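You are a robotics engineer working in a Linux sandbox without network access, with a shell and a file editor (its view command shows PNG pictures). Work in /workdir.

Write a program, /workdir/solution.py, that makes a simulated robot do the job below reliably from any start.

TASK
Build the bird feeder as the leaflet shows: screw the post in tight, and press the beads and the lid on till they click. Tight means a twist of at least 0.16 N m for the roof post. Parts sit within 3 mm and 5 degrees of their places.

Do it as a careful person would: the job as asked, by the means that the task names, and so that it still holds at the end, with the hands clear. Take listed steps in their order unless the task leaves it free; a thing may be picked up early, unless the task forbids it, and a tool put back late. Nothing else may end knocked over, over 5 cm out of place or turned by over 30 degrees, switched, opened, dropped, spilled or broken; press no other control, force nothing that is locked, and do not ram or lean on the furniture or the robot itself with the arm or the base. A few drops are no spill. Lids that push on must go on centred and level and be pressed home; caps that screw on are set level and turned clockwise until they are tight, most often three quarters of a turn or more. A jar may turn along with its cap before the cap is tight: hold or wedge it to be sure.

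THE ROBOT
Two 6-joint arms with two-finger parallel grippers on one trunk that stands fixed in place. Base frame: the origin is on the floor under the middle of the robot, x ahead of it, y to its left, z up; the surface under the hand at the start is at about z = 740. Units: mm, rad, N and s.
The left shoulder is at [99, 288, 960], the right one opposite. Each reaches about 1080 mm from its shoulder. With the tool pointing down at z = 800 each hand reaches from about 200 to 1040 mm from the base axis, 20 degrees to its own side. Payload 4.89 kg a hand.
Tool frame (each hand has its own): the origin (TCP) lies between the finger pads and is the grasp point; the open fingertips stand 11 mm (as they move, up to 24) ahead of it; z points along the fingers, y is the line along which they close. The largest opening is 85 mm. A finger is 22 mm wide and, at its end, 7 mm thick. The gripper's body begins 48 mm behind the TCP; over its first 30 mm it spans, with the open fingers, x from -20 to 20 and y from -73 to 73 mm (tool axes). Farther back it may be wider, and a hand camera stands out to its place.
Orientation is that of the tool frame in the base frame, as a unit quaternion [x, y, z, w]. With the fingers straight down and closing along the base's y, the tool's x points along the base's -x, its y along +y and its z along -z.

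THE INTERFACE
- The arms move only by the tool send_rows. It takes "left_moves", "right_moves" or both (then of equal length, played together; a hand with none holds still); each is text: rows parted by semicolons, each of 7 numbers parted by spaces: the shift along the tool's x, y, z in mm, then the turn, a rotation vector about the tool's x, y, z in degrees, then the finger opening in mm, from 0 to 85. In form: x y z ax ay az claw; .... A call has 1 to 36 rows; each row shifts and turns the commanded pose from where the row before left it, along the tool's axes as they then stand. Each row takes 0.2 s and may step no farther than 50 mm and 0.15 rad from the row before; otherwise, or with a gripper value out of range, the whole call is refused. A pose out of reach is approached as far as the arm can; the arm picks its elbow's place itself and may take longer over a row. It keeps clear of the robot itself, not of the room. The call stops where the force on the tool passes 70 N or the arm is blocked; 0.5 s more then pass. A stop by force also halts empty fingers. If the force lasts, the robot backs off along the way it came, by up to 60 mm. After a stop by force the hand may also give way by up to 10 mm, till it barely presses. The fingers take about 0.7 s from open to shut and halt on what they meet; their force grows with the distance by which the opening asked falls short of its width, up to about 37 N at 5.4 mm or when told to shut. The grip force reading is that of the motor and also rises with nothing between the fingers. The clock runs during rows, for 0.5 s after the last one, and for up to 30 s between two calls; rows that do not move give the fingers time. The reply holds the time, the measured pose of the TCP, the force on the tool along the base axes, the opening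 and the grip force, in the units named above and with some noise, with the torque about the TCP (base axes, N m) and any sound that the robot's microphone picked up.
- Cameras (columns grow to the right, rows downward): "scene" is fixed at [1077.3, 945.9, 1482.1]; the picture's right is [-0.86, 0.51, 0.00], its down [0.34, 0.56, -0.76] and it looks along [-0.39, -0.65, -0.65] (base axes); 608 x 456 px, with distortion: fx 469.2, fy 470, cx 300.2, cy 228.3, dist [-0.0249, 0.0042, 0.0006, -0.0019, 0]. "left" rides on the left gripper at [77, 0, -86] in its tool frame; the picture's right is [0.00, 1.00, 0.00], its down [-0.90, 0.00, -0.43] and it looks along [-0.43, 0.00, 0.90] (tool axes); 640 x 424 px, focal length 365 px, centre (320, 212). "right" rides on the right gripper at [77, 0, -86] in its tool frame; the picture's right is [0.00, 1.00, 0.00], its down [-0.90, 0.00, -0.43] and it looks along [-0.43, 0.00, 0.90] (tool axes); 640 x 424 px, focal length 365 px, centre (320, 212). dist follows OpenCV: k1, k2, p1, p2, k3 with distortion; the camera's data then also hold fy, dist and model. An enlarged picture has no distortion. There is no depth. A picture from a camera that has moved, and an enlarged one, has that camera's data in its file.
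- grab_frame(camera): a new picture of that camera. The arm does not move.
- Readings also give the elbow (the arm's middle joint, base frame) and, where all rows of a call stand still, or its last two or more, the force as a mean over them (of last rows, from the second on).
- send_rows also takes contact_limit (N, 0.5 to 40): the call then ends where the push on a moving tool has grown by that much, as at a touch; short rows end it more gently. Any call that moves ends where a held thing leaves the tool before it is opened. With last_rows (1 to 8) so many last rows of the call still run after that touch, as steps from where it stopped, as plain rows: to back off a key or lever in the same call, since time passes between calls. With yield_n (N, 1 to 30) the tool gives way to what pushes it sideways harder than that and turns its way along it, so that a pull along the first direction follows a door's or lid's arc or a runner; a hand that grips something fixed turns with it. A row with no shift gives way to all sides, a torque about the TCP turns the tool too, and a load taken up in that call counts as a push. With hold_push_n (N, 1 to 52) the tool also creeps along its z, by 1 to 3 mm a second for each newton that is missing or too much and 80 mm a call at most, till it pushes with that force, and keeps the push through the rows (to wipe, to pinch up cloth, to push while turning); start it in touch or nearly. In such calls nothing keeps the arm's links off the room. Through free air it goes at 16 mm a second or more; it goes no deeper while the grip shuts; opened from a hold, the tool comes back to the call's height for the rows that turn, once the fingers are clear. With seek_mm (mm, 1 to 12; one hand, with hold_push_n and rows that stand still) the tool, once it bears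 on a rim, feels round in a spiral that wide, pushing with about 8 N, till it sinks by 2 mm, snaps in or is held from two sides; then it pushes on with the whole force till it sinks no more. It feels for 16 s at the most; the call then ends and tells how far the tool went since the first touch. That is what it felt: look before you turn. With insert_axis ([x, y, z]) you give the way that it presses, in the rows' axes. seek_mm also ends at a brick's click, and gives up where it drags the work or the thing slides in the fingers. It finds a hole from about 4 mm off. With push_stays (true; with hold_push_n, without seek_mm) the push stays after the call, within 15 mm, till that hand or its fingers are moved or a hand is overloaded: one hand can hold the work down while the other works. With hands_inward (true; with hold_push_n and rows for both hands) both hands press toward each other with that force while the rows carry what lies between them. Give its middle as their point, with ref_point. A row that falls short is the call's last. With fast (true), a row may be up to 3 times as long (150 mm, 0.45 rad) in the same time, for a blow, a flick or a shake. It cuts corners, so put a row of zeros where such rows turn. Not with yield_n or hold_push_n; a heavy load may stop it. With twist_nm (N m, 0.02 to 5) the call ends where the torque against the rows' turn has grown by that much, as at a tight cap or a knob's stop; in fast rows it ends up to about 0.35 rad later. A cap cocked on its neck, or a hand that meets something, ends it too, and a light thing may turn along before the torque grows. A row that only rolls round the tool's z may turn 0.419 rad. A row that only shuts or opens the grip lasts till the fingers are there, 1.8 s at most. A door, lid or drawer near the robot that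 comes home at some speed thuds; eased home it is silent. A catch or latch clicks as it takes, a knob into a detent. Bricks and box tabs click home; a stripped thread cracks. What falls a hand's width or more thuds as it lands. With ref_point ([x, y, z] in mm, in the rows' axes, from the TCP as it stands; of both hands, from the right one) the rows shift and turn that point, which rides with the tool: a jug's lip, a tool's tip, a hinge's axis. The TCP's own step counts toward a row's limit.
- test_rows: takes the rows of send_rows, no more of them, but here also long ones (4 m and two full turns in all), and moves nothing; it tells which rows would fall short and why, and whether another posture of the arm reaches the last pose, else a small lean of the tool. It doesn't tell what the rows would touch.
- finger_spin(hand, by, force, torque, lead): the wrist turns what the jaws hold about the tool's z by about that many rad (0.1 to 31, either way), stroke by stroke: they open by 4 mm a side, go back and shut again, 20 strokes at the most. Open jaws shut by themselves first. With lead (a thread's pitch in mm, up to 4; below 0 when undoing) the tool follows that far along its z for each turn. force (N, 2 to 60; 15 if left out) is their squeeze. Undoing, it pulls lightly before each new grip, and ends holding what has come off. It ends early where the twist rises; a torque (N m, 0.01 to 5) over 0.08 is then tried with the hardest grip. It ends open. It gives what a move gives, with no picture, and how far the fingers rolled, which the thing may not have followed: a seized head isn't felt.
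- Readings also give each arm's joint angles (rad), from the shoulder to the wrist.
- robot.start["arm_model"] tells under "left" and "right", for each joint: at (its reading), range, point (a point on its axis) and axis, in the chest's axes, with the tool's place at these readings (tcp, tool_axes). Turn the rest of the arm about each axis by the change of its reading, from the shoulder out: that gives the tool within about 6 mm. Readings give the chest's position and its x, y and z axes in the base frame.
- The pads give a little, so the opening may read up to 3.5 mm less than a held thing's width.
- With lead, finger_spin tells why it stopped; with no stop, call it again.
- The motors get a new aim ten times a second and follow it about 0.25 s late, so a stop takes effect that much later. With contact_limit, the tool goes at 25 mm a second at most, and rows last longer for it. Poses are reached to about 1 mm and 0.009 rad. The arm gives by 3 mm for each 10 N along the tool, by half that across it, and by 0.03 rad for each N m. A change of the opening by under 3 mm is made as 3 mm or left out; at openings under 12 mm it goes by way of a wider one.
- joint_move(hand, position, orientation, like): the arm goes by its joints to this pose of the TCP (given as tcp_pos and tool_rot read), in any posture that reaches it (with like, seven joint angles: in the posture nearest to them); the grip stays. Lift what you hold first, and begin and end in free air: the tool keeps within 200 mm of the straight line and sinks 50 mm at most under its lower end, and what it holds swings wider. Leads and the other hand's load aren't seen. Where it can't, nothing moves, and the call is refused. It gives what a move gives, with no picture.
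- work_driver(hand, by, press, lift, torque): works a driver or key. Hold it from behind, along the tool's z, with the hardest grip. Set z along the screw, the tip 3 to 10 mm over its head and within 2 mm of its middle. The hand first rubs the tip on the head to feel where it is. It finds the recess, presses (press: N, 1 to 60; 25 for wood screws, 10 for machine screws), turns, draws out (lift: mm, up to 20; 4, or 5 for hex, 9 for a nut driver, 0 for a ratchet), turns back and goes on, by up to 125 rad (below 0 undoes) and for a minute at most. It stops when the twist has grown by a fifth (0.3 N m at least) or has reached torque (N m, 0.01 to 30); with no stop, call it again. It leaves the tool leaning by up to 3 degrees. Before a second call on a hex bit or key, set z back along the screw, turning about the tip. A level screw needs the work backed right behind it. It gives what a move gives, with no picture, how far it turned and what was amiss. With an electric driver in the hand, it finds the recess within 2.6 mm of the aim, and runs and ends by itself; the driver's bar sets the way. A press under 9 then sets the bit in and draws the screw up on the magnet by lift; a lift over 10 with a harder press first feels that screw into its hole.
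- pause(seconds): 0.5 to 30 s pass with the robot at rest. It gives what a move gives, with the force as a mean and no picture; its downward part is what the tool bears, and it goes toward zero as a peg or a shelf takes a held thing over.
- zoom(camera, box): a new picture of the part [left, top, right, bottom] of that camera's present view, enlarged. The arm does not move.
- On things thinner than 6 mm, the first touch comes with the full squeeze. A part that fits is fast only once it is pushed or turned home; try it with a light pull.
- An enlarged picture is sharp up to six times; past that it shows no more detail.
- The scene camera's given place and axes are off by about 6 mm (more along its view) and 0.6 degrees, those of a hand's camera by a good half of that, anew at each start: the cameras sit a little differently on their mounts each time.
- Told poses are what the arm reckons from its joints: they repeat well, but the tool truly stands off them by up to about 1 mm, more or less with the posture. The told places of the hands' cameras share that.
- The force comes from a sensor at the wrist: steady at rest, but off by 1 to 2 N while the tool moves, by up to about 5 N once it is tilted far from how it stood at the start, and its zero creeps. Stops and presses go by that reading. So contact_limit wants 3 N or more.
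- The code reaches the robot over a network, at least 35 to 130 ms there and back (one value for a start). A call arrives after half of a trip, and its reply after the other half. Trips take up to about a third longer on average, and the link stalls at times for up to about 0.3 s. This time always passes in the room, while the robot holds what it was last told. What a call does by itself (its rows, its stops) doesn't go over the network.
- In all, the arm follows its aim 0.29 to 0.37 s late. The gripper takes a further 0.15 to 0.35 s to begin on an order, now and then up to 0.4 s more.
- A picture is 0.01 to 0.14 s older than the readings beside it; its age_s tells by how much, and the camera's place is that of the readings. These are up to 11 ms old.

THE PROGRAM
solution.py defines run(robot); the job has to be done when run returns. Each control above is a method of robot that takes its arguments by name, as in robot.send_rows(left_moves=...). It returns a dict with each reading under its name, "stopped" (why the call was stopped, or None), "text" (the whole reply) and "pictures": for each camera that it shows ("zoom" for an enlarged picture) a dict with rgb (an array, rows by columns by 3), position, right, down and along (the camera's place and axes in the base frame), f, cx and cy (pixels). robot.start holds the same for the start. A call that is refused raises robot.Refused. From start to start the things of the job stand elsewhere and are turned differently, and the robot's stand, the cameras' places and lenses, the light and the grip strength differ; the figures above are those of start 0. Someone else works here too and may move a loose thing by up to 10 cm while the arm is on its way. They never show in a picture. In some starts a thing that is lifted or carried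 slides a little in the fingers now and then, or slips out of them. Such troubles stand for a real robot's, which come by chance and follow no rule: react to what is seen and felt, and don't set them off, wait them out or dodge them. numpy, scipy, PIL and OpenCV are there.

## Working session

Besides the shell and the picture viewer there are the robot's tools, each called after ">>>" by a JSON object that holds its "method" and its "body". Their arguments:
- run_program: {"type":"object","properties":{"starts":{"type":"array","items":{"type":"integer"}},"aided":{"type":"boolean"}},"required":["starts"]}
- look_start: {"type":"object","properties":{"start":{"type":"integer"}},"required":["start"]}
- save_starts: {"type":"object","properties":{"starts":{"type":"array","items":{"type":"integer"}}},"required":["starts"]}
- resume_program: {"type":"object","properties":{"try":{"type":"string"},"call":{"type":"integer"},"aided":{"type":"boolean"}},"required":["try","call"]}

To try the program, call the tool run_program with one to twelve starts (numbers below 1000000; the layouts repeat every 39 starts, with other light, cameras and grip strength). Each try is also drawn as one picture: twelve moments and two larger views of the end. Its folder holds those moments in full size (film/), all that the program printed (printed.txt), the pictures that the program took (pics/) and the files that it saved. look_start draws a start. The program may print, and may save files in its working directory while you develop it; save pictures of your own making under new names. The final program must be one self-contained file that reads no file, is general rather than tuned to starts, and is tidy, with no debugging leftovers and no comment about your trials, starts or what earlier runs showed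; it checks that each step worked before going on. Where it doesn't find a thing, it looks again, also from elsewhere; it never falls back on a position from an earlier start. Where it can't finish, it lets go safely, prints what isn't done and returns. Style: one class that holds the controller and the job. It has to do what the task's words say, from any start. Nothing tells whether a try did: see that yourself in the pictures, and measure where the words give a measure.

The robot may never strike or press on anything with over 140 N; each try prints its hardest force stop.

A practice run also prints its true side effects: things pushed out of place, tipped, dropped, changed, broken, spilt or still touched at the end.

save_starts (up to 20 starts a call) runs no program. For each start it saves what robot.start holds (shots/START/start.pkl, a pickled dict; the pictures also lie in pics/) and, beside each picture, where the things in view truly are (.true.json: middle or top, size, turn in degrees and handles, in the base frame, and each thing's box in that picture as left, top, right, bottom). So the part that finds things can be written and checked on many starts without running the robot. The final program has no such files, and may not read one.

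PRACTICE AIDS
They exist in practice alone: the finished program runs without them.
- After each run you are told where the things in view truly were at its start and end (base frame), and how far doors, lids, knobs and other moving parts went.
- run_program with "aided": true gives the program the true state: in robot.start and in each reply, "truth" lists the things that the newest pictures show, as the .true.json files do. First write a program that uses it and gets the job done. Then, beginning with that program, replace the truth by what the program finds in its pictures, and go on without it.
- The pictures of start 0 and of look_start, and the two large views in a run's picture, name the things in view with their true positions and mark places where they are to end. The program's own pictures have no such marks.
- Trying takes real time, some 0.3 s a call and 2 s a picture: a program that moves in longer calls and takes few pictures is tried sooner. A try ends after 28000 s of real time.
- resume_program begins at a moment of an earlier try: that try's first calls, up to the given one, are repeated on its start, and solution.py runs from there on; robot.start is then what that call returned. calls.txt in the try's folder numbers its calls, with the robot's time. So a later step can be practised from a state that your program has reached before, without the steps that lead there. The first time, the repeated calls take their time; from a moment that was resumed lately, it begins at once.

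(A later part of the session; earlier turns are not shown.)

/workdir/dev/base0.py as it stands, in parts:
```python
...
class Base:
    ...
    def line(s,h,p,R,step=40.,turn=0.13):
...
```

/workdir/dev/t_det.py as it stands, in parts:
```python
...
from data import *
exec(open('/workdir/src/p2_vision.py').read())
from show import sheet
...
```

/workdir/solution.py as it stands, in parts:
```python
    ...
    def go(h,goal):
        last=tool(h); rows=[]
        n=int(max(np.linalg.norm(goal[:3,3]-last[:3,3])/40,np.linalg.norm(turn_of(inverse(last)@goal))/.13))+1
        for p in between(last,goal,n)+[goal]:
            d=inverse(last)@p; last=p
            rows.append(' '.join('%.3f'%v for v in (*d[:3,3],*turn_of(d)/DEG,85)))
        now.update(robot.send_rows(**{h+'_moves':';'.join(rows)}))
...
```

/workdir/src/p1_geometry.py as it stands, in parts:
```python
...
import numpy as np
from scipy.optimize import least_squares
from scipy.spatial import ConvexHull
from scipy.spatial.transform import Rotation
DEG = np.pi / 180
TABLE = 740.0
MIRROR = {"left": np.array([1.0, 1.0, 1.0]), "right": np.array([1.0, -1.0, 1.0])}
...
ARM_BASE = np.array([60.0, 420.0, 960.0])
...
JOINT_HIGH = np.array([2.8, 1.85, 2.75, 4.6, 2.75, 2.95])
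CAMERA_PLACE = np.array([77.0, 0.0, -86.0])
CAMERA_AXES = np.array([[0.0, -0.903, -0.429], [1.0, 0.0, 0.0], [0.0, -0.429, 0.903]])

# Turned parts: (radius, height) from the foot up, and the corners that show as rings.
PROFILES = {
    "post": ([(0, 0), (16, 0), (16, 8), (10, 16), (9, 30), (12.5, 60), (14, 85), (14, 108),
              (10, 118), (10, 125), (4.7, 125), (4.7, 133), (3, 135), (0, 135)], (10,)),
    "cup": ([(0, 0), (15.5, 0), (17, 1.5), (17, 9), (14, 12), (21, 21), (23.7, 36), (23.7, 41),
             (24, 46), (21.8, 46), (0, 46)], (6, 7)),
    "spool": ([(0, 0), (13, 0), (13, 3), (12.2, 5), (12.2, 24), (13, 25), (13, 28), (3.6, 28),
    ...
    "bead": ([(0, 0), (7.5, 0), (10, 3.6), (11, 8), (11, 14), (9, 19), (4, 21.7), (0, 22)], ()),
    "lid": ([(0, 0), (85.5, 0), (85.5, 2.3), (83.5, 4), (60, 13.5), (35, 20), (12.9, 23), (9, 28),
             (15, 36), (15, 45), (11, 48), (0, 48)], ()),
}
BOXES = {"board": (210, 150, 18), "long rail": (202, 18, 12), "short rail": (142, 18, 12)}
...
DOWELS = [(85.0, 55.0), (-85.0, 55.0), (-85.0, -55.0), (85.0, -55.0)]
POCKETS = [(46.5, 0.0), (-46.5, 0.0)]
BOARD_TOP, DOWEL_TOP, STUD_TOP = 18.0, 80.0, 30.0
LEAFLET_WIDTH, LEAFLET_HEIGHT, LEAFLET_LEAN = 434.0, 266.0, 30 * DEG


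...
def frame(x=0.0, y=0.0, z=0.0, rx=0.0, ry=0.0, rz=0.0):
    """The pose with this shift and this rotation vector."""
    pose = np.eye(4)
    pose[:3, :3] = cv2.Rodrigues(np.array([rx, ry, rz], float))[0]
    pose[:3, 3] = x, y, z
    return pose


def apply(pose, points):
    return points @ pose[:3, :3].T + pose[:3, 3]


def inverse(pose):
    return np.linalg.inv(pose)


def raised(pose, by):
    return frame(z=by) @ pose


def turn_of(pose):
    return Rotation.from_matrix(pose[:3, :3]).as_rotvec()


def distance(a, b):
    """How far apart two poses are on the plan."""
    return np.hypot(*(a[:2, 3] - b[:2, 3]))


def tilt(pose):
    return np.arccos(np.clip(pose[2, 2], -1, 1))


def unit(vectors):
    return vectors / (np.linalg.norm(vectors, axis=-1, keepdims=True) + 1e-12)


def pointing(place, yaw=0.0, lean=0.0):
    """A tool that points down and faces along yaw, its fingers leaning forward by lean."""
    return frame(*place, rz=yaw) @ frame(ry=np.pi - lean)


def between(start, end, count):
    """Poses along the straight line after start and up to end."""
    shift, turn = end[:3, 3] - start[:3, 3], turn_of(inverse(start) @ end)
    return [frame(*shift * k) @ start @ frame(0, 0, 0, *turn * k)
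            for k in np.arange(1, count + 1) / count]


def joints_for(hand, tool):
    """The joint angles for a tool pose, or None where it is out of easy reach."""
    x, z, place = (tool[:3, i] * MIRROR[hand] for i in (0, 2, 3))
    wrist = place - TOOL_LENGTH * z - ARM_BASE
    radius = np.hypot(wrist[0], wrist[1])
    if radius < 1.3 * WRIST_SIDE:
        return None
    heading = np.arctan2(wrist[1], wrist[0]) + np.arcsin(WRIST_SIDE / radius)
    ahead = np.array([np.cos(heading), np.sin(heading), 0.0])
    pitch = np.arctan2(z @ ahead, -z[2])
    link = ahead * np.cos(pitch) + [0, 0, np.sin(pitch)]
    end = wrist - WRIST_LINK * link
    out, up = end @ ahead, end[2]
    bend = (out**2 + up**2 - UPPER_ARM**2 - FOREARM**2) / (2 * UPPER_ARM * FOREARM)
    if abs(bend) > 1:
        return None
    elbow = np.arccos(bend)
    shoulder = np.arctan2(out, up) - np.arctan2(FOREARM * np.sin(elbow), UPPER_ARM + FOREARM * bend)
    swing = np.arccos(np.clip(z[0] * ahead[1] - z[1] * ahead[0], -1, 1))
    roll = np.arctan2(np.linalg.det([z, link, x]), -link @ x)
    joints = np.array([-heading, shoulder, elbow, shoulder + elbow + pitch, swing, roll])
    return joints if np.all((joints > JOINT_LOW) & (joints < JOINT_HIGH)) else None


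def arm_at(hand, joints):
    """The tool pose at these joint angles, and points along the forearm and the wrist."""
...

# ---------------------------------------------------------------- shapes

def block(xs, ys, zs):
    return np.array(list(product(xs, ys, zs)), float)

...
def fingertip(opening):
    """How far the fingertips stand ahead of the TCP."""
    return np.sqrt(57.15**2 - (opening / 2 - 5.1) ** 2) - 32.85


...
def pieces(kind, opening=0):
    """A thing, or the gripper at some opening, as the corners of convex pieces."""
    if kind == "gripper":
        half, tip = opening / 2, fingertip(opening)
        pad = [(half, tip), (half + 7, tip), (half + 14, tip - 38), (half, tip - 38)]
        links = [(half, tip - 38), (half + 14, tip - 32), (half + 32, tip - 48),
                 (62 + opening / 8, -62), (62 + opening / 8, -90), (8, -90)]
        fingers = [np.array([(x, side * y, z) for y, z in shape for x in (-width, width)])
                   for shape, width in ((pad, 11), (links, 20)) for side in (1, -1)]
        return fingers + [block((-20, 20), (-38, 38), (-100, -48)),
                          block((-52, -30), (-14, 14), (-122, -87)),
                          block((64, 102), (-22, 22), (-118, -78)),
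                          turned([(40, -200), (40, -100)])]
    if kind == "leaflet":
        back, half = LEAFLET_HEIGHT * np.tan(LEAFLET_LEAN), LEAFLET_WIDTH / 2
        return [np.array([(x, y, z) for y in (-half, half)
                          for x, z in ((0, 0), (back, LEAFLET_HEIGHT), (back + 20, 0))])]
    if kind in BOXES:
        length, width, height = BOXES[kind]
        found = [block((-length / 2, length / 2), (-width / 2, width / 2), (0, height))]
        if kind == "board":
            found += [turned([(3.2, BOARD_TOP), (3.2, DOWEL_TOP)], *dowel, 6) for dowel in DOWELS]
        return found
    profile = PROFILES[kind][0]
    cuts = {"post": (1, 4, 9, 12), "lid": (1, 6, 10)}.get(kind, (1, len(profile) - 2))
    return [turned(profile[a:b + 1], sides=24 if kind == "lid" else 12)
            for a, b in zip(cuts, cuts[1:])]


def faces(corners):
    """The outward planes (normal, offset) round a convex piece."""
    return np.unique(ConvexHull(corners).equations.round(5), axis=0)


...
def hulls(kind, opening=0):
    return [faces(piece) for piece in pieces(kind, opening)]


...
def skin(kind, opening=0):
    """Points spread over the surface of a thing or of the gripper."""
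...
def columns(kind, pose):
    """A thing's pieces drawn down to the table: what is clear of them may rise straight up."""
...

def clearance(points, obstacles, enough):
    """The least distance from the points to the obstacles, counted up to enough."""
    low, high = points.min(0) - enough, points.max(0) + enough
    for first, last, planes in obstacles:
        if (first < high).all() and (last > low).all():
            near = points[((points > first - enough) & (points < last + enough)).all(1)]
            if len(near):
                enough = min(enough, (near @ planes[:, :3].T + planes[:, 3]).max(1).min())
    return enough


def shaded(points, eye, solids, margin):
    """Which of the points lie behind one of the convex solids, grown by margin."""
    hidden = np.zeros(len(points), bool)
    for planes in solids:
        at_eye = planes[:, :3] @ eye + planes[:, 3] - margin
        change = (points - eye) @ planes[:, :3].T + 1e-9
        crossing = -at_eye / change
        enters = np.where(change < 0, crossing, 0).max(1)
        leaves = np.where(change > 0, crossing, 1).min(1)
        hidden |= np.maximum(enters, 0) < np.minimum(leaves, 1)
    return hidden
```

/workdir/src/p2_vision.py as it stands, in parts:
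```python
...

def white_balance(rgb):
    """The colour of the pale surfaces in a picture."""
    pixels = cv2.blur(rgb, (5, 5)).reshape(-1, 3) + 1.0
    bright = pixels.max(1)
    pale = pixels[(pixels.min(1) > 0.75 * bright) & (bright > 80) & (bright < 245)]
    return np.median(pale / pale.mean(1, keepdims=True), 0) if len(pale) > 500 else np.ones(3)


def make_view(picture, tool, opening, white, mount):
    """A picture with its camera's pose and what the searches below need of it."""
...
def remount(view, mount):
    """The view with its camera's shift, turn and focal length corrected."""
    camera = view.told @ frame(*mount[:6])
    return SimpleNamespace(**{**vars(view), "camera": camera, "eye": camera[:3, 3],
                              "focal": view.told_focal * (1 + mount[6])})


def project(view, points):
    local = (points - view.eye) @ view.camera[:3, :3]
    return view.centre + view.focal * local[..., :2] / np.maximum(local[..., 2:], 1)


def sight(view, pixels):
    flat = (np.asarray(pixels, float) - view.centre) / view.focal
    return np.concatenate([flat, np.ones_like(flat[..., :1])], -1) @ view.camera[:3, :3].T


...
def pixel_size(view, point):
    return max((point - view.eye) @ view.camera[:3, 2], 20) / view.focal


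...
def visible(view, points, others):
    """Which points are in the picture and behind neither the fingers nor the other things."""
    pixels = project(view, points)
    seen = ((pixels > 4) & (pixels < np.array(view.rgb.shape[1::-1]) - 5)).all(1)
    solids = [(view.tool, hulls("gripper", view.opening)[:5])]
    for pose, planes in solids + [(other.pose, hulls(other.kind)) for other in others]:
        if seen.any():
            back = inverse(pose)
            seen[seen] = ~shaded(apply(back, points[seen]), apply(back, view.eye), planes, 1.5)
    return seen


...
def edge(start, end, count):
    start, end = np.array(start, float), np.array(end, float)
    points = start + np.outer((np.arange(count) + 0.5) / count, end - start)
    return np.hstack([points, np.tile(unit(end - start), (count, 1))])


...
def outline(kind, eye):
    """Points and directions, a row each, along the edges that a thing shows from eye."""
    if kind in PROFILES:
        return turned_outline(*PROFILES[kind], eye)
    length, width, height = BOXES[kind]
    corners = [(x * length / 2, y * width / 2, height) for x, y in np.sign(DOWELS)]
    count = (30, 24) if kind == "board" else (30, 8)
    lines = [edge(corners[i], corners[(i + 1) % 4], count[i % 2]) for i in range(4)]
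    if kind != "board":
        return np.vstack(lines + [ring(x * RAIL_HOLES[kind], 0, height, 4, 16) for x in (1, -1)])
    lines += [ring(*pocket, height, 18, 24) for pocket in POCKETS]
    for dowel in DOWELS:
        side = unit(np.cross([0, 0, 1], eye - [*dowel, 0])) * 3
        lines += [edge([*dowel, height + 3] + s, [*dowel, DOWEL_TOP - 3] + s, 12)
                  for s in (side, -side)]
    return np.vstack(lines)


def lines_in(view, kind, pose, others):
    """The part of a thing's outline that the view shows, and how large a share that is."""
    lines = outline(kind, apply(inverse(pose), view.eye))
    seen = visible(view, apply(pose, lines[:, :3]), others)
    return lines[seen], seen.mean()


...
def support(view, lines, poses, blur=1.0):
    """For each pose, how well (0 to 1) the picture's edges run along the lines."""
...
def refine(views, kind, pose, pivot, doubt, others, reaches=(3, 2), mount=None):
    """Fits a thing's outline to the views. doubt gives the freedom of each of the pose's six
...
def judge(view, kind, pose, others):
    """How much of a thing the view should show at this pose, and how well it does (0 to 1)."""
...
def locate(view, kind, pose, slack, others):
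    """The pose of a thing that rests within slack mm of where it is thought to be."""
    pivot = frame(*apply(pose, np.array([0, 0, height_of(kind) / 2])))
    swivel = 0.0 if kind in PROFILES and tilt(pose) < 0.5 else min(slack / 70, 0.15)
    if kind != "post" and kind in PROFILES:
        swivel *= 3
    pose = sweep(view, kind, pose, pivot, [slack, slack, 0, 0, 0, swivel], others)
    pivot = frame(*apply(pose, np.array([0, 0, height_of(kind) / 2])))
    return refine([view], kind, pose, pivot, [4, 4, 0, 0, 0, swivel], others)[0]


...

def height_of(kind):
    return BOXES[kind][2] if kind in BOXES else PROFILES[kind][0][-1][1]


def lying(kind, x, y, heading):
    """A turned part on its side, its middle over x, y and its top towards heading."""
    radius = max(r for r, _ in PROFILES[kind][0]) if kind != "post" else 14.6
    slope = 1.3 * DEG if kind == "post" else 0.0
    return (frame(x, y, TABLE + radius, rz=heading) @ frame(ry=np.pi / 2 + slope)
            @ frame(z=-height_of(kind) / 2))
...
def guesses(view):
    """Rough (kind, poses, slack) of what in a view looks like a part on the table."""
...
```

```bash
cd /workdir/src && python3 - <<'EOF'
import re
s=open('p1_geometry.py').read()
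s=s.replace('''(24, 46), (21.8, 46), (0, 46)], (6, 7)),''','''(24, 46), (21.8, 46), (0, 46)], (6, 7, 8, 9)),''')
s=s.replace('''    "lid": ([(0, 0), (85.5, 0), (85.5, 2.3), (83.5, 4), (60, 13.5), (35, 20), (12.9, 23), (9, 28),
             (15, 36), (15, 45), (11, 48), (0, 48)], ()),''','''    "lid": ([(0, 0), (85, 0), (85, 2.3), (83, 4), (60, 13.5), (35, 20), (12, 23), (12, 28),
             (15, 36), (15, 45), (11, 48), (0, 48)], (6,)),''')
a=s.index('def clearance('); b=s.index('def shaded(')
s=s[:a]+'''def gaps(points, obstacles, within):
    """The distances from the points to those obstacles that come within so many mm of them."""
    low, high = points.min(0) - within, points.max(0) + within
    found = [within]
    for first, last, planes in obstacles:
        if (first < high).all() and (last > low).all():
            near = points[((points > first - within) & (points < last + within)).all(1)]
            if len(near):
                found.append(min((near @ planes[:, :3].T + planes[:, 3]).max(1).min(), within))
    return np.array(found)


'''+s[b:]
s=s.replace('''CAMERA_PLACE = np.array([77.0, 0.0, -86.0])
CAMERA_AXES = np.array([[0.0, -0.903, -0.429], [1.0, 0.0, 0.0], [0.0, -0.429, 0.903]])
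''','''CAMERA = np.array([[0, -0.903, -0.429, 77], [1, 0, 0, 0], [0, -0.429, 0.903, -86], [0, 0, 0, 1]])
PICTURE, FOCAL = np.array([640, 424]), 365.0
''')
s=s.replace("from scipy.optimize import least_squares\n","")
s=s.replace('''LEAFLET_WIDTH, LEAFLET_HEIGHT, LEAFLET_LEAN = 434.0, 266.0, 30 * DEG
''','''LEAFLET_WIDTH, LEAFLET_HEIGHT, LEAFLET_SLOPE = 434.0, 266.0, np.tan(30 * DEG)

# The leaflet's steps, each with its parts' places on the board as (x, y, z, heading).
STEPS = {
    "post": [(0, 0, 18, 0)],
    "cup": [(*pocket, 13, 0) for pocket in POCKETS],
    "spool": [(*dowel, 18, 0) for dowel in DOWELS],
    "long rail": [(0, 55, 46, 0), (0, -55, 46, 0)],
    "short rail": [(85, 0, 58, np.pi / 2), (-85, 0, 58, np.pi / 2)],
    "bead": [(*dowel, 70, 0) for dowel in DOWELS],
    "lid": [(0, 0, 143, 0)],
}
# The height over the table at which a part meets its peg or pocket, and how far above its
# final place it stops before it is screwed or pressed home.
ENTRY = {"post": (STUD_TOP, 5), "cup": (BOARD_TOP, 0), "spool": (DOWEL_TOP, 0),
         "long rail": (DOWEL_TOP, 0), "short rail": (DOWEL_TOP, 0), "bead": (DOWEL_TOP, 1.6),
         "lid": (153, 2)}
# Where the pads take a part: its width there, that height, and the lowest the fingers may go.
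HOLDS = {"post": (28, 97, 84), "cup": (48, 41, 28), "spool": (26, 17, 3.5), "bead": (22, 11, 3),
         "long rail": (18, 7, 2.5), "short rail": (18, 7, 2.5), "lid": (30, 40, 25)}
''')
s=s.replace("LEAFLET_HEIGHT * np.tan(LEAFLET_LEAN)","LEAFLET_HEIGHT * LEAFLET_SLOPE")
s=s.replace('''def faces(corners):''','''def height_of(kind):
    return BOXES[kind][2] if kind in BOXES else PROFILES[kind][0][-1][1]


def middle_of(kind, pose):
    return apply(pose, np.array([0, 0, height_of(kind) / 2]))


def faces(corners):''')
open('p1_geometry.py','w').write(s)

s=open('p2_vision.py').read()
s=s.replace('''def height_of(kind):
    return BOXES[kind][2] if kind in BOXES else PROFILES[kind][0][-1][1]


''','')
s=s.replace("frame(*apply(pose, np.array([0, 0, height_of(kind) / 2])))","frame(*middle_of(kind, pose))")
s=s.replace("(pixels < np.array(view.rgb.shape[1::-1]) - 5)","(pixels < PICTURE - 5)")
s=s.replace('''def project(view, points):''','''def imagined_view(tool, opening):
    """What the hand's camera would take in from this tool pose."""
    camera = tool @ CAMERA
    return SimpleNamespace(camera=camera, eye=camera[:3, 3], focal=FOCAL, centre=PICTURE / 2,
                           tool=tool, opening=int(opening))


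def project(view, points):''')
s=s.replace('''    length, width, height = BOXES[kind]
    corners = [(x * length''','''    if kind == "leaflet":
        sheet = pieces(kind)[0][[0, 1, 4, 3]]
        return np.vstack([edge(sheet[i], sheet[(i + 1) % 4], 40) for i in range(4)])
    length, width, height = BOXES[kind]
    corners = [(x * length''')
s+='''

def landmarks(view):
    """The rays to a view's SIFT features, and their descriptors."""
    grey = cv2.equalizeHist(np.clip(view.rgb.mean(2), 0, 255).astype(np.uint8))
    points, descriptors = cv2.SIFT_create(1500, contrastThreshold=0.02).detectAndCompute(grey, None)
    return unit(sight(view, np.array([point.pt for point in points]).reshape(-1, 2))), descriptors


def triangulate(first, second):
    """The points in space that two views both show."""
    (rays, marks), (other_rays, other_marks) = first.landmarks, second.landmarks
    base = second.eye - first.eye
    if min(len(rays), len(other_rays)) < 2 or np.linalg.norm(base) < 50:
        return np.zeros((0, 3))
    pairs = [(best.queryIdx, best.trainIdx)
             for best, next_best in cv2.BFMatcher().knnMatch(marks, other_marks, 2)
             if best.distance < 0.8 * next_best.distance]
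    i, j = np.array(pairs, int).reshape(-1, 2).T
    normals = np.cross(rays[i], other_rays[j])
    sines = np.linalg.norm(normals, axis=1) + 1e-9
    lengths = (np.cross(base, other_rays[j]) * normals).sum(1) / sines**2
    good = (sines > 0.12) & (np.abs(normals @ base) / sines < 6) & (lengths > 150)
    return (first.eye + lengths[:, None] * rays[i])[good]


def fit_leaflet(cloud, views):
    """The leaflet's pose from points in space, and the share of its width that they cover."""
    height = cloud[:, 2] - TABLE
    cloud = cloud[(height > 30) & (height < LEAFLET_HEIGHT)]
    setback = (cloud[:, 2] - TABLE) * LEAFLET_SLOPE
    best = np.zeros(len(cloud), bool), 0.0, 0.0
    for heading in np.arange(0, 360) * DEG if len(cloud) else ():
        depth = cloud[:, :2] @ [np.cos(heading), np.sin(heading)] - setback
        ordered = np.sort(depth)
        start = ordered[(np.searchsorted(ordered, ordered + 10) - np.arange(len(depth))).argmax()]
        on_sheet = (depth >= start) & (depth < start + 10)
        if on_sheet.sum() > best[0].sum():
            best = on_sheet, heading, start + 5
    on_sheet, heading, depth = best
    if on_sheet.sum() < 25 or np.std(cloud[on_sheet, 2]) < 20:
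        return None, 0.0
    left, right = np.percentile(cloud[on_sheet, :2] @ [-np.sin(heading), np.cos(heading)], [2, 98])
    pose = frame(rz=heading) @ frame(depth, (left + right) / 2, TABLE)
    slack = max(LEAFLET_WIDTH - (right - left), 30) / 2
    poses = np.array([pose @ frame(y=y) for y in np.arange(-slack, slack, 2)])
    shown = [(view, lines_in(view, "leaflet", pose, [])[0]) for view in views]
    scores = sum((support(view, lines, poses, 3.0) * len(lines) for view, lines in shown
                  if len(lines)), np.zeros(len(poses)))
    return poses[scores.argmax()], (right - left) / LEAFLET_WIDTH


# ---------------------------------------------------------------- grasps

def grasps(kind, leans):
    """(cost, tool pose in the part's frame) of the ways to hold a part, the handiest first."""
    width, height, floor = HOLDS[kind]
    offsets = {"long rail": (0, 25, -25, 42, -42, 55, -55), "short rail": (0, 18, -18, 32, -32)}
    found = []
    for lean, offset in product(np.array(leans) * DEG, offsets.get(kind, (0,))):
        depth = (height - floor - 11 * abs(np.sin(lean))) / np.cos(lean)
        hold = pointing((offset, 0, height), 0, lean) @ frame(z=max(depth, -2) - fingertip(width))
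        found.append((2 * lean**2 + abs(lean) + abs(offset) / 80, hold))
    return sorted(found, key=lambda grasp: grasp[0])


def side_grasps(kind, slants):
    """The same for a turned part on its side, the tool slanting this far from the part's axis."""
    width = HOLDS[kind][0]
    height = HOLDS[kind][1] if kind in ("post", "cup") else height_of(kind) / 2
    found = []
    for slant in np.array(slants) * DEG:
        depth = (width / 2 - 2.5 - 11 * np.cos(slant)) / abs(np.sin(slant))
        if kind != "post":
            depth = min(depth, (height - 2.5 - 11 * abs(np.sin(slant))) / max(np.cos(slant), 0.1))
        hold = pointing((0, 0, height), 0, slant) @ frame(z=depth - fingertip(width))
        found.append((abs(abs(slant) - 45 * DEG), hold))
    return sorted(found, key=lambda grasp: grasp[0])


def like_poses(kind, pose):
    """The poses that look the same as this one and leave the fingers' line level."""
    count = 24 if kind in PROFILES and tilt(pose) < 0.5 else 2
    return [pose @ frame(rz=2 * np.pi * k / count) for k in range(count)]
'''
open('p2_vision.py','w').write(s)
EOF
cat > p3_job.py <<'EOF'


# ---------------------------------------------------------------- the job

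class BirdFeeder:
    """The controller of both arms, its picture of the table, and the job itself."""

    def __init__(self, robot):
        self.robot = robot
        self.now = dict(robot.start)
        self.white = {hand: white_balance(robot.start["pictures"][hand]["rgb"]) for hand in MIRROR}
        self.mount = {hand: np.zeros(7) for hand in MIRROR}
        self.opening = {hand: 85 for hand in MIRROR}
        self.calibrated, self.parked = set(), set()
        self.hand = self.main = "left"
        self.things = []
        self.board = self.leaflet = self.held = None
        self.cloud, self.wide_views = np.zeros((0, 3)), []
        self.worktop = []
        self.heard = ""

    # ------------------------------------------------------------ moving

    def reading(self, name):
        return np.array(self.now[f"{self.hand}_{name}"])

    @property
    def tool(self):
        return frame(*self.reading("tcp_pos"), *Rotation.from_quat(self.reading("tool_rot")).as_rotvec())

    def send(self, poses, **options):
        """Takes the tool through the poses. False if something stopped it."""
        rows = []
        for before, after in zip([self.tool] + poses, poses):
            step = inverse(before) @ after
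            numbers = *step[:3, 3], *turn_of(step) / DEG, self.opening[self.hand]
            rows.append(" ".join(f"{number:.3f}" for number in numbers))
        for first in range(0, len(rows), 36):
            moves = {f"{self.hand}_moves": ";".join(rows[first:first + 36])}
            self.now.update(self.robot.send_rows(**moves, **options))
            self.heard += " ".join(line for line in self.now["text"].splitlines()
                                   if line.startswith("heard"))
            if self.now["stopped"]:
                return False
        return True

    def move(self, goal, step=40.0, **options):
        return self.send(straight(self.tool, goal, step) + [goal], **options)

    def fingers(self, opening):
        self.opening[self.hand] = opening
        self.send([self.tool])

    def settle(self, goal):
        """Ends within a fraction of a mm of goal. The joints stick, so each try comes from above."""
        for _ in range(4):
            above = raised(goal, 6)
            self.send(straight(self.tool, above, 20) + straight(above, goal, 3) + [goal])
            error = inverse(goal) @ self.tool
            if distance(goal, self.tool) < 0.4 and np.linalg.norm(turn_of(error)) < 0.5 * DEG:
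                return

    def lower(self, by, step=1.0, force=4.0):
        """Goes straight down by so many mm at most. True if it has touched something."""
        return not self.move(raised(self.tool, -by), step, contact_limit=force)

    def rise(self, by):
        """Goes straight up, as far as the arm reaches."""
        while by > 0 and joints_for(self.hand, raised(self.tool, by)) is None:
            by -= 5
        self.move(raised(self.tool, max(by, 3)), 25)

    def others(self, *left_out):
        return [thing for thing in self.things if not any(thing is other for other in left_out)]

    def room(self, hand, tool, opening, ignored=None, within=15.0):
        """The gaps round the gripper and the arm at this tool pose, or None if out of reach."""
        joints = joints_for(hand, tool)
        if joints is None:
            return None
        obstacles = [column for thing in self.others(ignored, self.held) for column in thing.columns]
        gripper, arm = apply(tool, skin("gripper", int(opening))), arm_at(hand, joints)[1]
        body = gripper[skin("gripper", int(opening))[:, 2] < -30]
        return np.r_[gaps(gripper, obstacles, within), gaps(arm, obstacles, within + 60) - 60,
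                     min(body[:, 2].min() - TABLE - 5, arm[:, 2].min() - TABLE - 70, within)]

    def elbow_room(self, tool):
        """The least gap round the arm and what it holds."""
        found = self.room(self.hand, tool, self.reading("opening"), within=25.0)
        if found is None:
            return -np.inf
        if self.held is None:
            return min(found.min(), tool[2, 3] - TABLE - 25)
        load = apply(tool @ self.held.in_hand, skin(self.held.kind))
        obstacles = [column for thing in self.others(self.held) for column in thing.columns]
        return min(found.min(), gaps(load, obstacles, 25.0).min(), load[:, 2].min() - TABLE)

    def route(self, goal):
        """A clear way to goal: up, across by the joints, and down. None if there is none."""
        hand, start = self.hand, self.tool
        spare = np.clip(min(self.elbow_room(start), self.elbow_room(goal)) - 2, -5, 10)
        top = max(start[2, 3], goal[2, 3])
        for lift, inward in product((0, 40, 90, 150, 220, 300), (0, 120)):
            ends = [within_reach(hand, raised(pose, top + lift - pose[2, 3]), inward)
                    for pose in (start, goal)]
            if ends[0] is None or ends[1] is None:
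                continue
            up, across = straight(start, ends[0], 40), by_joints(hand, *ends)
            down = straight(ends[1], goal, 40)
            if (all(self.elbow_room(pose) >= 18 for pose in halved([ends[0]] + across))
                    and all(self.elbow_room(pose) >= spare for pose in halved(up + down)[1:]
                            if min(distance(pose, start), distance(pose, goal)) > 1)):
                return up + up[-1:] + across + across[-1:] + down + [goal]
        return None

    def travel(self, goal):
        way = self.route(goal)
        if way is None:
            return False
        self.parked.discard(self.hand)
        return self.send(way)

    def park(self):
        if self.hand not in self.parked:
            side = MIRROR[self.hand][1]
            if not self.travel(pointing((340, 420 * side, 1120), 0)):
                raise RuntimeError(f"the {self.hand} arm has no way back")
            self.parked.add(self.hand)

    def use(self, hand):
        """Goes on with this hand, the other one drawn back."""
        for self.hand in sorted(MIRROR, key=lambda name: name == hand):
            if self.hand != hand:
                self.park()

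    # ------------------------------------------------------------ seeing

    def look(self, at=None, size=0.0):
        """The view from the hand, or that of a field so many mm wide round a point."""
        if at is None:
            picture = self.robot.grab_frame(camera=self.hand)["pictures"][self.hand]
        else:
            whole = imagined_view(self.tool, 0)
            half = PICTURE * np.clip(size / pixel_size(whole, at) / PICTURE[0], 0.25, 1) / 2
            middle = np.clip(project(whole, at), half, PICTURE - half)
            box = [int(value) for value in (*(middle - half), *(middle + half))]
            picture = self.robot.zoom(camera=self.hand, box=box)["pictures"]["zoom"]
        return self.view_of(picture)

    def view_of(self, picture):
        return make_view(picture, self.tool, self.reading("opening"), self.white[self.hand],
                         self.mount[self.hand])

    def put(self, thing, pose):
        """Notes where a thing is. What is fitted to the board goes along with the board."""
        thing.pose, thing.columns = pose, columns(thing.kind, pose)
        if thing is self.board:
            for part in self.things:
                if part.seat is not None:
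                    self.put(part, pose @ part.seat)

    def add(self, kind, pose, blur):
        thing = SimpleNamespace(kind=kind, blur=blur, seat=None, in_hand=None, failures=0)
        self.put(thing, pose)
        self.things.append(thing)
        return thing

    def forget(self, thing):
        self.things = self.others(thing)

    def loose(self, kind=None):
        return [thing for thing in self.others(self.held) if thing.kind in STEPS
                and thing.seat is None and kind in (None, thing.kind)]

    def fitted(self, kind):
        return [thing for thing in self.things if thing.kind == kind and thing.seat is not None]

    def missing(self):
        """The kinds of which not all are accounted for."""
        return [kind for kind, count in [("board", 1)] + [(k, len(STEPS[k])) for k in STEPS]
                if sum(thing.kind == kind for thing in self.things) < count]

    def follow(self, thing, view):
        """Looks for a known thing in a view: True if seen, False if gone, None if unclear."""
        others = self.others(thing)
        share = lines_in(view, thing.kind, thing.pose, others)[1]
        if share < (0.15 if thing is self.board else 0.4):
            return None
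        blur = pixel_size(view, thing.pose[:3, 3]) * (1 if self.hand in self.calibrated else 2)
        for slack in (2 + 3 * max(blur, thing.blur), 20):
            pose = locate(view, thing.kind, thing.pose, slack, others)
            if judge(view, thing.kind, pose, others)[1] > GOOD_FIT[thing.kind] * (slack + 80) / 100:
                if blur < 1.5 * thing.blur or distance(pose, thing.pose) > 4 * blur:
                    thing.blur = blur
                    self.put(thing, pose)
                return True
        return False if share > (0.3 if thing is self.board else 0.7) and blur < 1.5 * thing.blur + 0.5 else None

    def covered(self, view, kind, pose):
        """Whether a known thing stands where this one would be, or in front of it."""
        middle = middle_of(kind, pose)[None]
        return any(shaded(apply(inverse(thing.pose), middle), apply(inverse(thing.pose), view.eye),
                          hulls(thing.kind)[:1] if thing is self.board else hulls(thing.kind), 3)[0]
                   for thing in self.others(self.board if kind == "board" else None))

    def observe(self, view):
        """Brings the picture of the table up to date. Returns the things that the view shows."""
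        if self.held is not None:
            self.put(self.held, self.tool @ self.held.in_hand)
        seen = []
        for thing in [self.board] * (self.board is not None) + self.loose():
            found = self.follow(thing, view)
            if found:
                seen.append(thing)
            elif found is not None and thing is not self.board:
                self.forget(thing)
        blur = 1 if self.hand in self.calibrated else 2
        for kind, poses, slack in guesses(view):
            if self.covered(view, kind, poses[0]) or any(t.kind == kind == "board" for t in seen):
                continue
            poses = [locate(view, kind, pose, slack, self.others(self.board) if kind == "board"
                            else self.things) for pose in poses]
            marks = [judge(view, kind, pose, self.others(self.board) if kind == "board"
                           else self.things) for pose in poses]
            best = int(np.argmax([score * min(share, 0.6) for share, score in marks]))
            pose, (share, score) = poses[best], marks[best]
            if share < 0.5 or score < GOOD_FIT[kind] or self.covered(view, kind, pose):
                continue
            if kind == "board" and self.board is not None:
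                flips = like_poses(kind, pose)
                self.put(self.board, max(flips, key=lambda flip: flip[:3, 0] @ self.board.pose[:3, 0]))
                seen.append(self.board)
                continue
            seen.append(self.add(kind, pose, blur * pixel_size(view, pose[:3, 3])))
            self.worktop.append(middle_of(kind, pose)[:2])
            if kind == "board":
                self.board = seen[-1]
        return seen

    def viewpoint(self, hand, target, away, turn=0.0, leans=(0, 10, 20, 30, 40), lowest=0.0):
        """A clear tool pose from which the camera sees target from so many mm away."""
        bearing = np.arctan2(*(target - ARM_BASE * MIRROR[hand])[1::-1])
        for lean, share in product(leans, (1, 0.75, 0.5, 0.25, 0)):
            tool = pointing(target, bearing + turn * share, lean * DEG)
            tool = tool @ frame(*(away * np.array([0.35, 0, -0.937]) - CAMERA[:3, 3]))
            found = self.room(hand, tool, 85, within=30.0)
            if found is not None and found.min() >= 25 and tool[2, 3] >= lowest:
                return tool
        return None

    def overlook(self, target, turn=0.0, away=480):
        """Takes in the table round target from high up, with whichever hand can."""
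        lowest = TABLE + (LEAFLET_HEIGHT + 50 if self.leaflet is None else 150)
        for hand, extra in product(sorted(MIRROR, key=lambda name: name != self.main), (0, 130)):
            tool = self.viewpoint(hand, target, away + extra, turn, (10, 20, 30), lowest)
            if tool is not None:
                self.use(hand)
                if self.travel(tool):
                    self.take_in(self.look())
                    return

    def take_in(self, view):
        """Observes a wide view, and uses it to place the leaflet while that is uncertain."""
        if self.leaflet is None or self.leaflet.blur > 0.25:
            view.landmarks = landmarks(view)
            self.cloud = np.vstack([self.cloud] + [triangulate(old, view) for old in self.wide_views])
            self.wide_views.append(view)
            pose, share = fit_leaflet(self.cloud, self.wide_views)
            if pose is not None:
                self.forget(self.leaflet)
                self.leaflet = self.add("leaflet", pose, 1 - share)
                for thing in self.loose():
                    if gaps(middle_of(thing.kind, thing.pose)[None], columns("leaflet", pose), 1).min() < 0:
                        self.forget(thing)
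        self.observe(view)

    def search(self, done):
        """Looks over the table, from one known thing to the next, until done() holds."""
        for turn, away in ((0, 480), (60 * DEG, 380), (-60 * DEG, 300)):
            visited = []
            while not done():
                spots = [middle_of(thing.kind, thing.pose)[:2] for thing in self.others(self.leaflet, self.held)
                         if thing.kind != "bead" or self.leaflet is not None]
                spots = np.array(spots or [(700, y) for y in (0, 300, -300)])
                apart = np.linalg.norm(spots[:, None] - np.array(visited or [spots.mean(0)]), axis=2).min(1)
                if visited and apart.max() < away / 3.5:
                    break
                visited.append(spots[apart.argmax() if visited else apart.argmin()])
                self.overlook(np.r_[visited[-1], TABLE], turn, away)
        return done()

    def calibrate(self, thing):
        """Finds how the camera really sits on the hand, from views of one thing."""
        views = []
        for away, turn, lean in ((330, 0, 0), (200, -100, 0), (300, -60, 20), (190, 0, -15),
                                 (300, 60, 20), (200, 100, 0)):
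            tool = self.viewpoint(self.hand, middle_of(thing.kind, thing.pose), away, turn * DEG,
                                  range(lean, 41, 10))
            if tool is not None and self.travel(tool):
                view = self.look()
                if self.follow(thing, view):
                    views.append(view)
        if len(views) < 3:
            return False
        doubt = [5, 5, 1, 0, 0, 0.03 * (thing.kind in BOXES)] + [4] * 3 + [0.007] * 3 + [0.003]
        pose, mount = refine(views, thing.kind, thing.pose, frame(*thing.pose[:3, 3]), doubt,
                             self.others(thing), (14, 10, 6, 4, 2, 2), self.mount[self.hand])
        if np.mean([judge(remount(view, mount), thing.kind, pose, self.others(thing))[1]
                    for view in views]) < GOOD_FIT[thing.kind]:
            return False
        self.mount[self.hand] = mount
        self.calibrated.add(self.hand)
        self.put(thing, raised(pose, thing.pose[2, 3] - pose[2, 3]))
        return True

    def get_bearings(self):
        """Finds the board, the leaflet and the parts, and chooses the hand that builds."""
        for self.hand in MIRROR:
            self.take_in(self.view_of(self.robot.start["pictures"][self.hand]))
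        if not self.search(lambda: self.board is not None):
            raise RuntimeError("the board is not to be seen")
        middle = self.board.pose[:3, 3]
        self.main = min(MIRROR, key=lambda hand: np.hypot(*(middle - ARM_BASE * MIRROR[hand])[:2]))
        for turn in (-30, 30, 0, -60, 60):
            if self.leaflet is None:
                self.overlook(middle + 120 * unit(middle * [1, 1, 0]), turn * DEG)
            elif self.leaflet.blur > 0.25:
                self.overlook(apply(self.leaflet.pose, np.array([0, 2 * turn, 0])), turn * DEG)
        self.search(lambda: not self.missing())
        self.use(self.main)
        if not any(self.calibrate(self.board) or not self.search(lambda: not self.missing())
                   for _ in range(2)):
            raise RuntimeError("the camera could not be calibrated on the board")
EOF
cat >> p1_geometry.py <<'EOF'
EOF
python3 - <<'EOF'
s=open('/workdir/src/p1_geometry.py').read()
a=s.index('def between('); b=s.index('def joints_for(')
s=s[:a]+'''def between(start, end, count):
    """Poses along the straight line after start and up to end."""
    shift, turn = end[:3, 3] - start[:3, 3], turn_of(inverse(start) @ end)
    return [frame(*shift * k) @ start @ frame(0, 0, 0, *turn * k)
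            for k in np.arange(1, count + 1) / count]


def strides(start, end, step):
    """How many rows it takes from start to end, at so many mm a row."""
    change = inverse(start) @ end
    return max(np.linalg.norm(change[:3, 3]) / step, np.linalg.norm(turn_of(change)) / 0.13)


def straight(start, end, step):
    return between(start, end, int(strides(start, end, step)) + 1)


def halved(poses):
    """The poses with those half way between them."""
    return poses[:1] + [pose for pair in zip(poses, poses[1:]) for pose in between(*pair, 2)]


'''+s[b:]
s=s.replace('''

# ---------------------------------------------------------------- shapes
''','''

def by_joints(hand, start, end):
    """Poses after start and up to end on the way along which all joints turn evenly."""
    first, last = joints_for(hand, start), joints_for(hand, end)
    count = int(strides(start, end, 40)) + 1
    while True:
        poses = [arm_at(hand, joints)[0] for joints in np.linspace(first, last, count + 1)]
        worst = max(strides(*pair, 45) for pair in zip(poses, poses[1:]))
        if worst <= 1:
            return poses[1:]
        count = int(count * worst) + 1


def within_reach(hand, tool, inward):
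    """The pose drawn toward the arm's base by inward mm, or by as many more as it takes."""
    toward = unit((ARM_BASE * MIRROR[hand] - tool[:3, 3]) * [1, 1, 0])
    for by in range(inward, inward + 300, 20):
        if joints_for(hand, frame(*toward * by) @ tool) is not None:
            return frame(*toward * by) @ tool
    return None


# ---------------------------------------------------------------- shapes
''')
open('/workdir/src/p1_geometry.py','w').write(s)
s=open('/workdir/src/p2_vision.py').read()
s=s.replace('''

def white_balance(''','''# The least score (see judge) at which a thing counts as seen.
GOOD_FIT = {"board": 0.42, "post": 0.4, "cup": 0.32, "spool": 0.36, "long rail": 0.46,
            "short rail": 0.42, "bead": 0.36, "lid": 0.4}


def white_balance(''',1)
open('/workdir/src/p2_vision.py','w').write(s)
EOF
```

```text
(no output)
```

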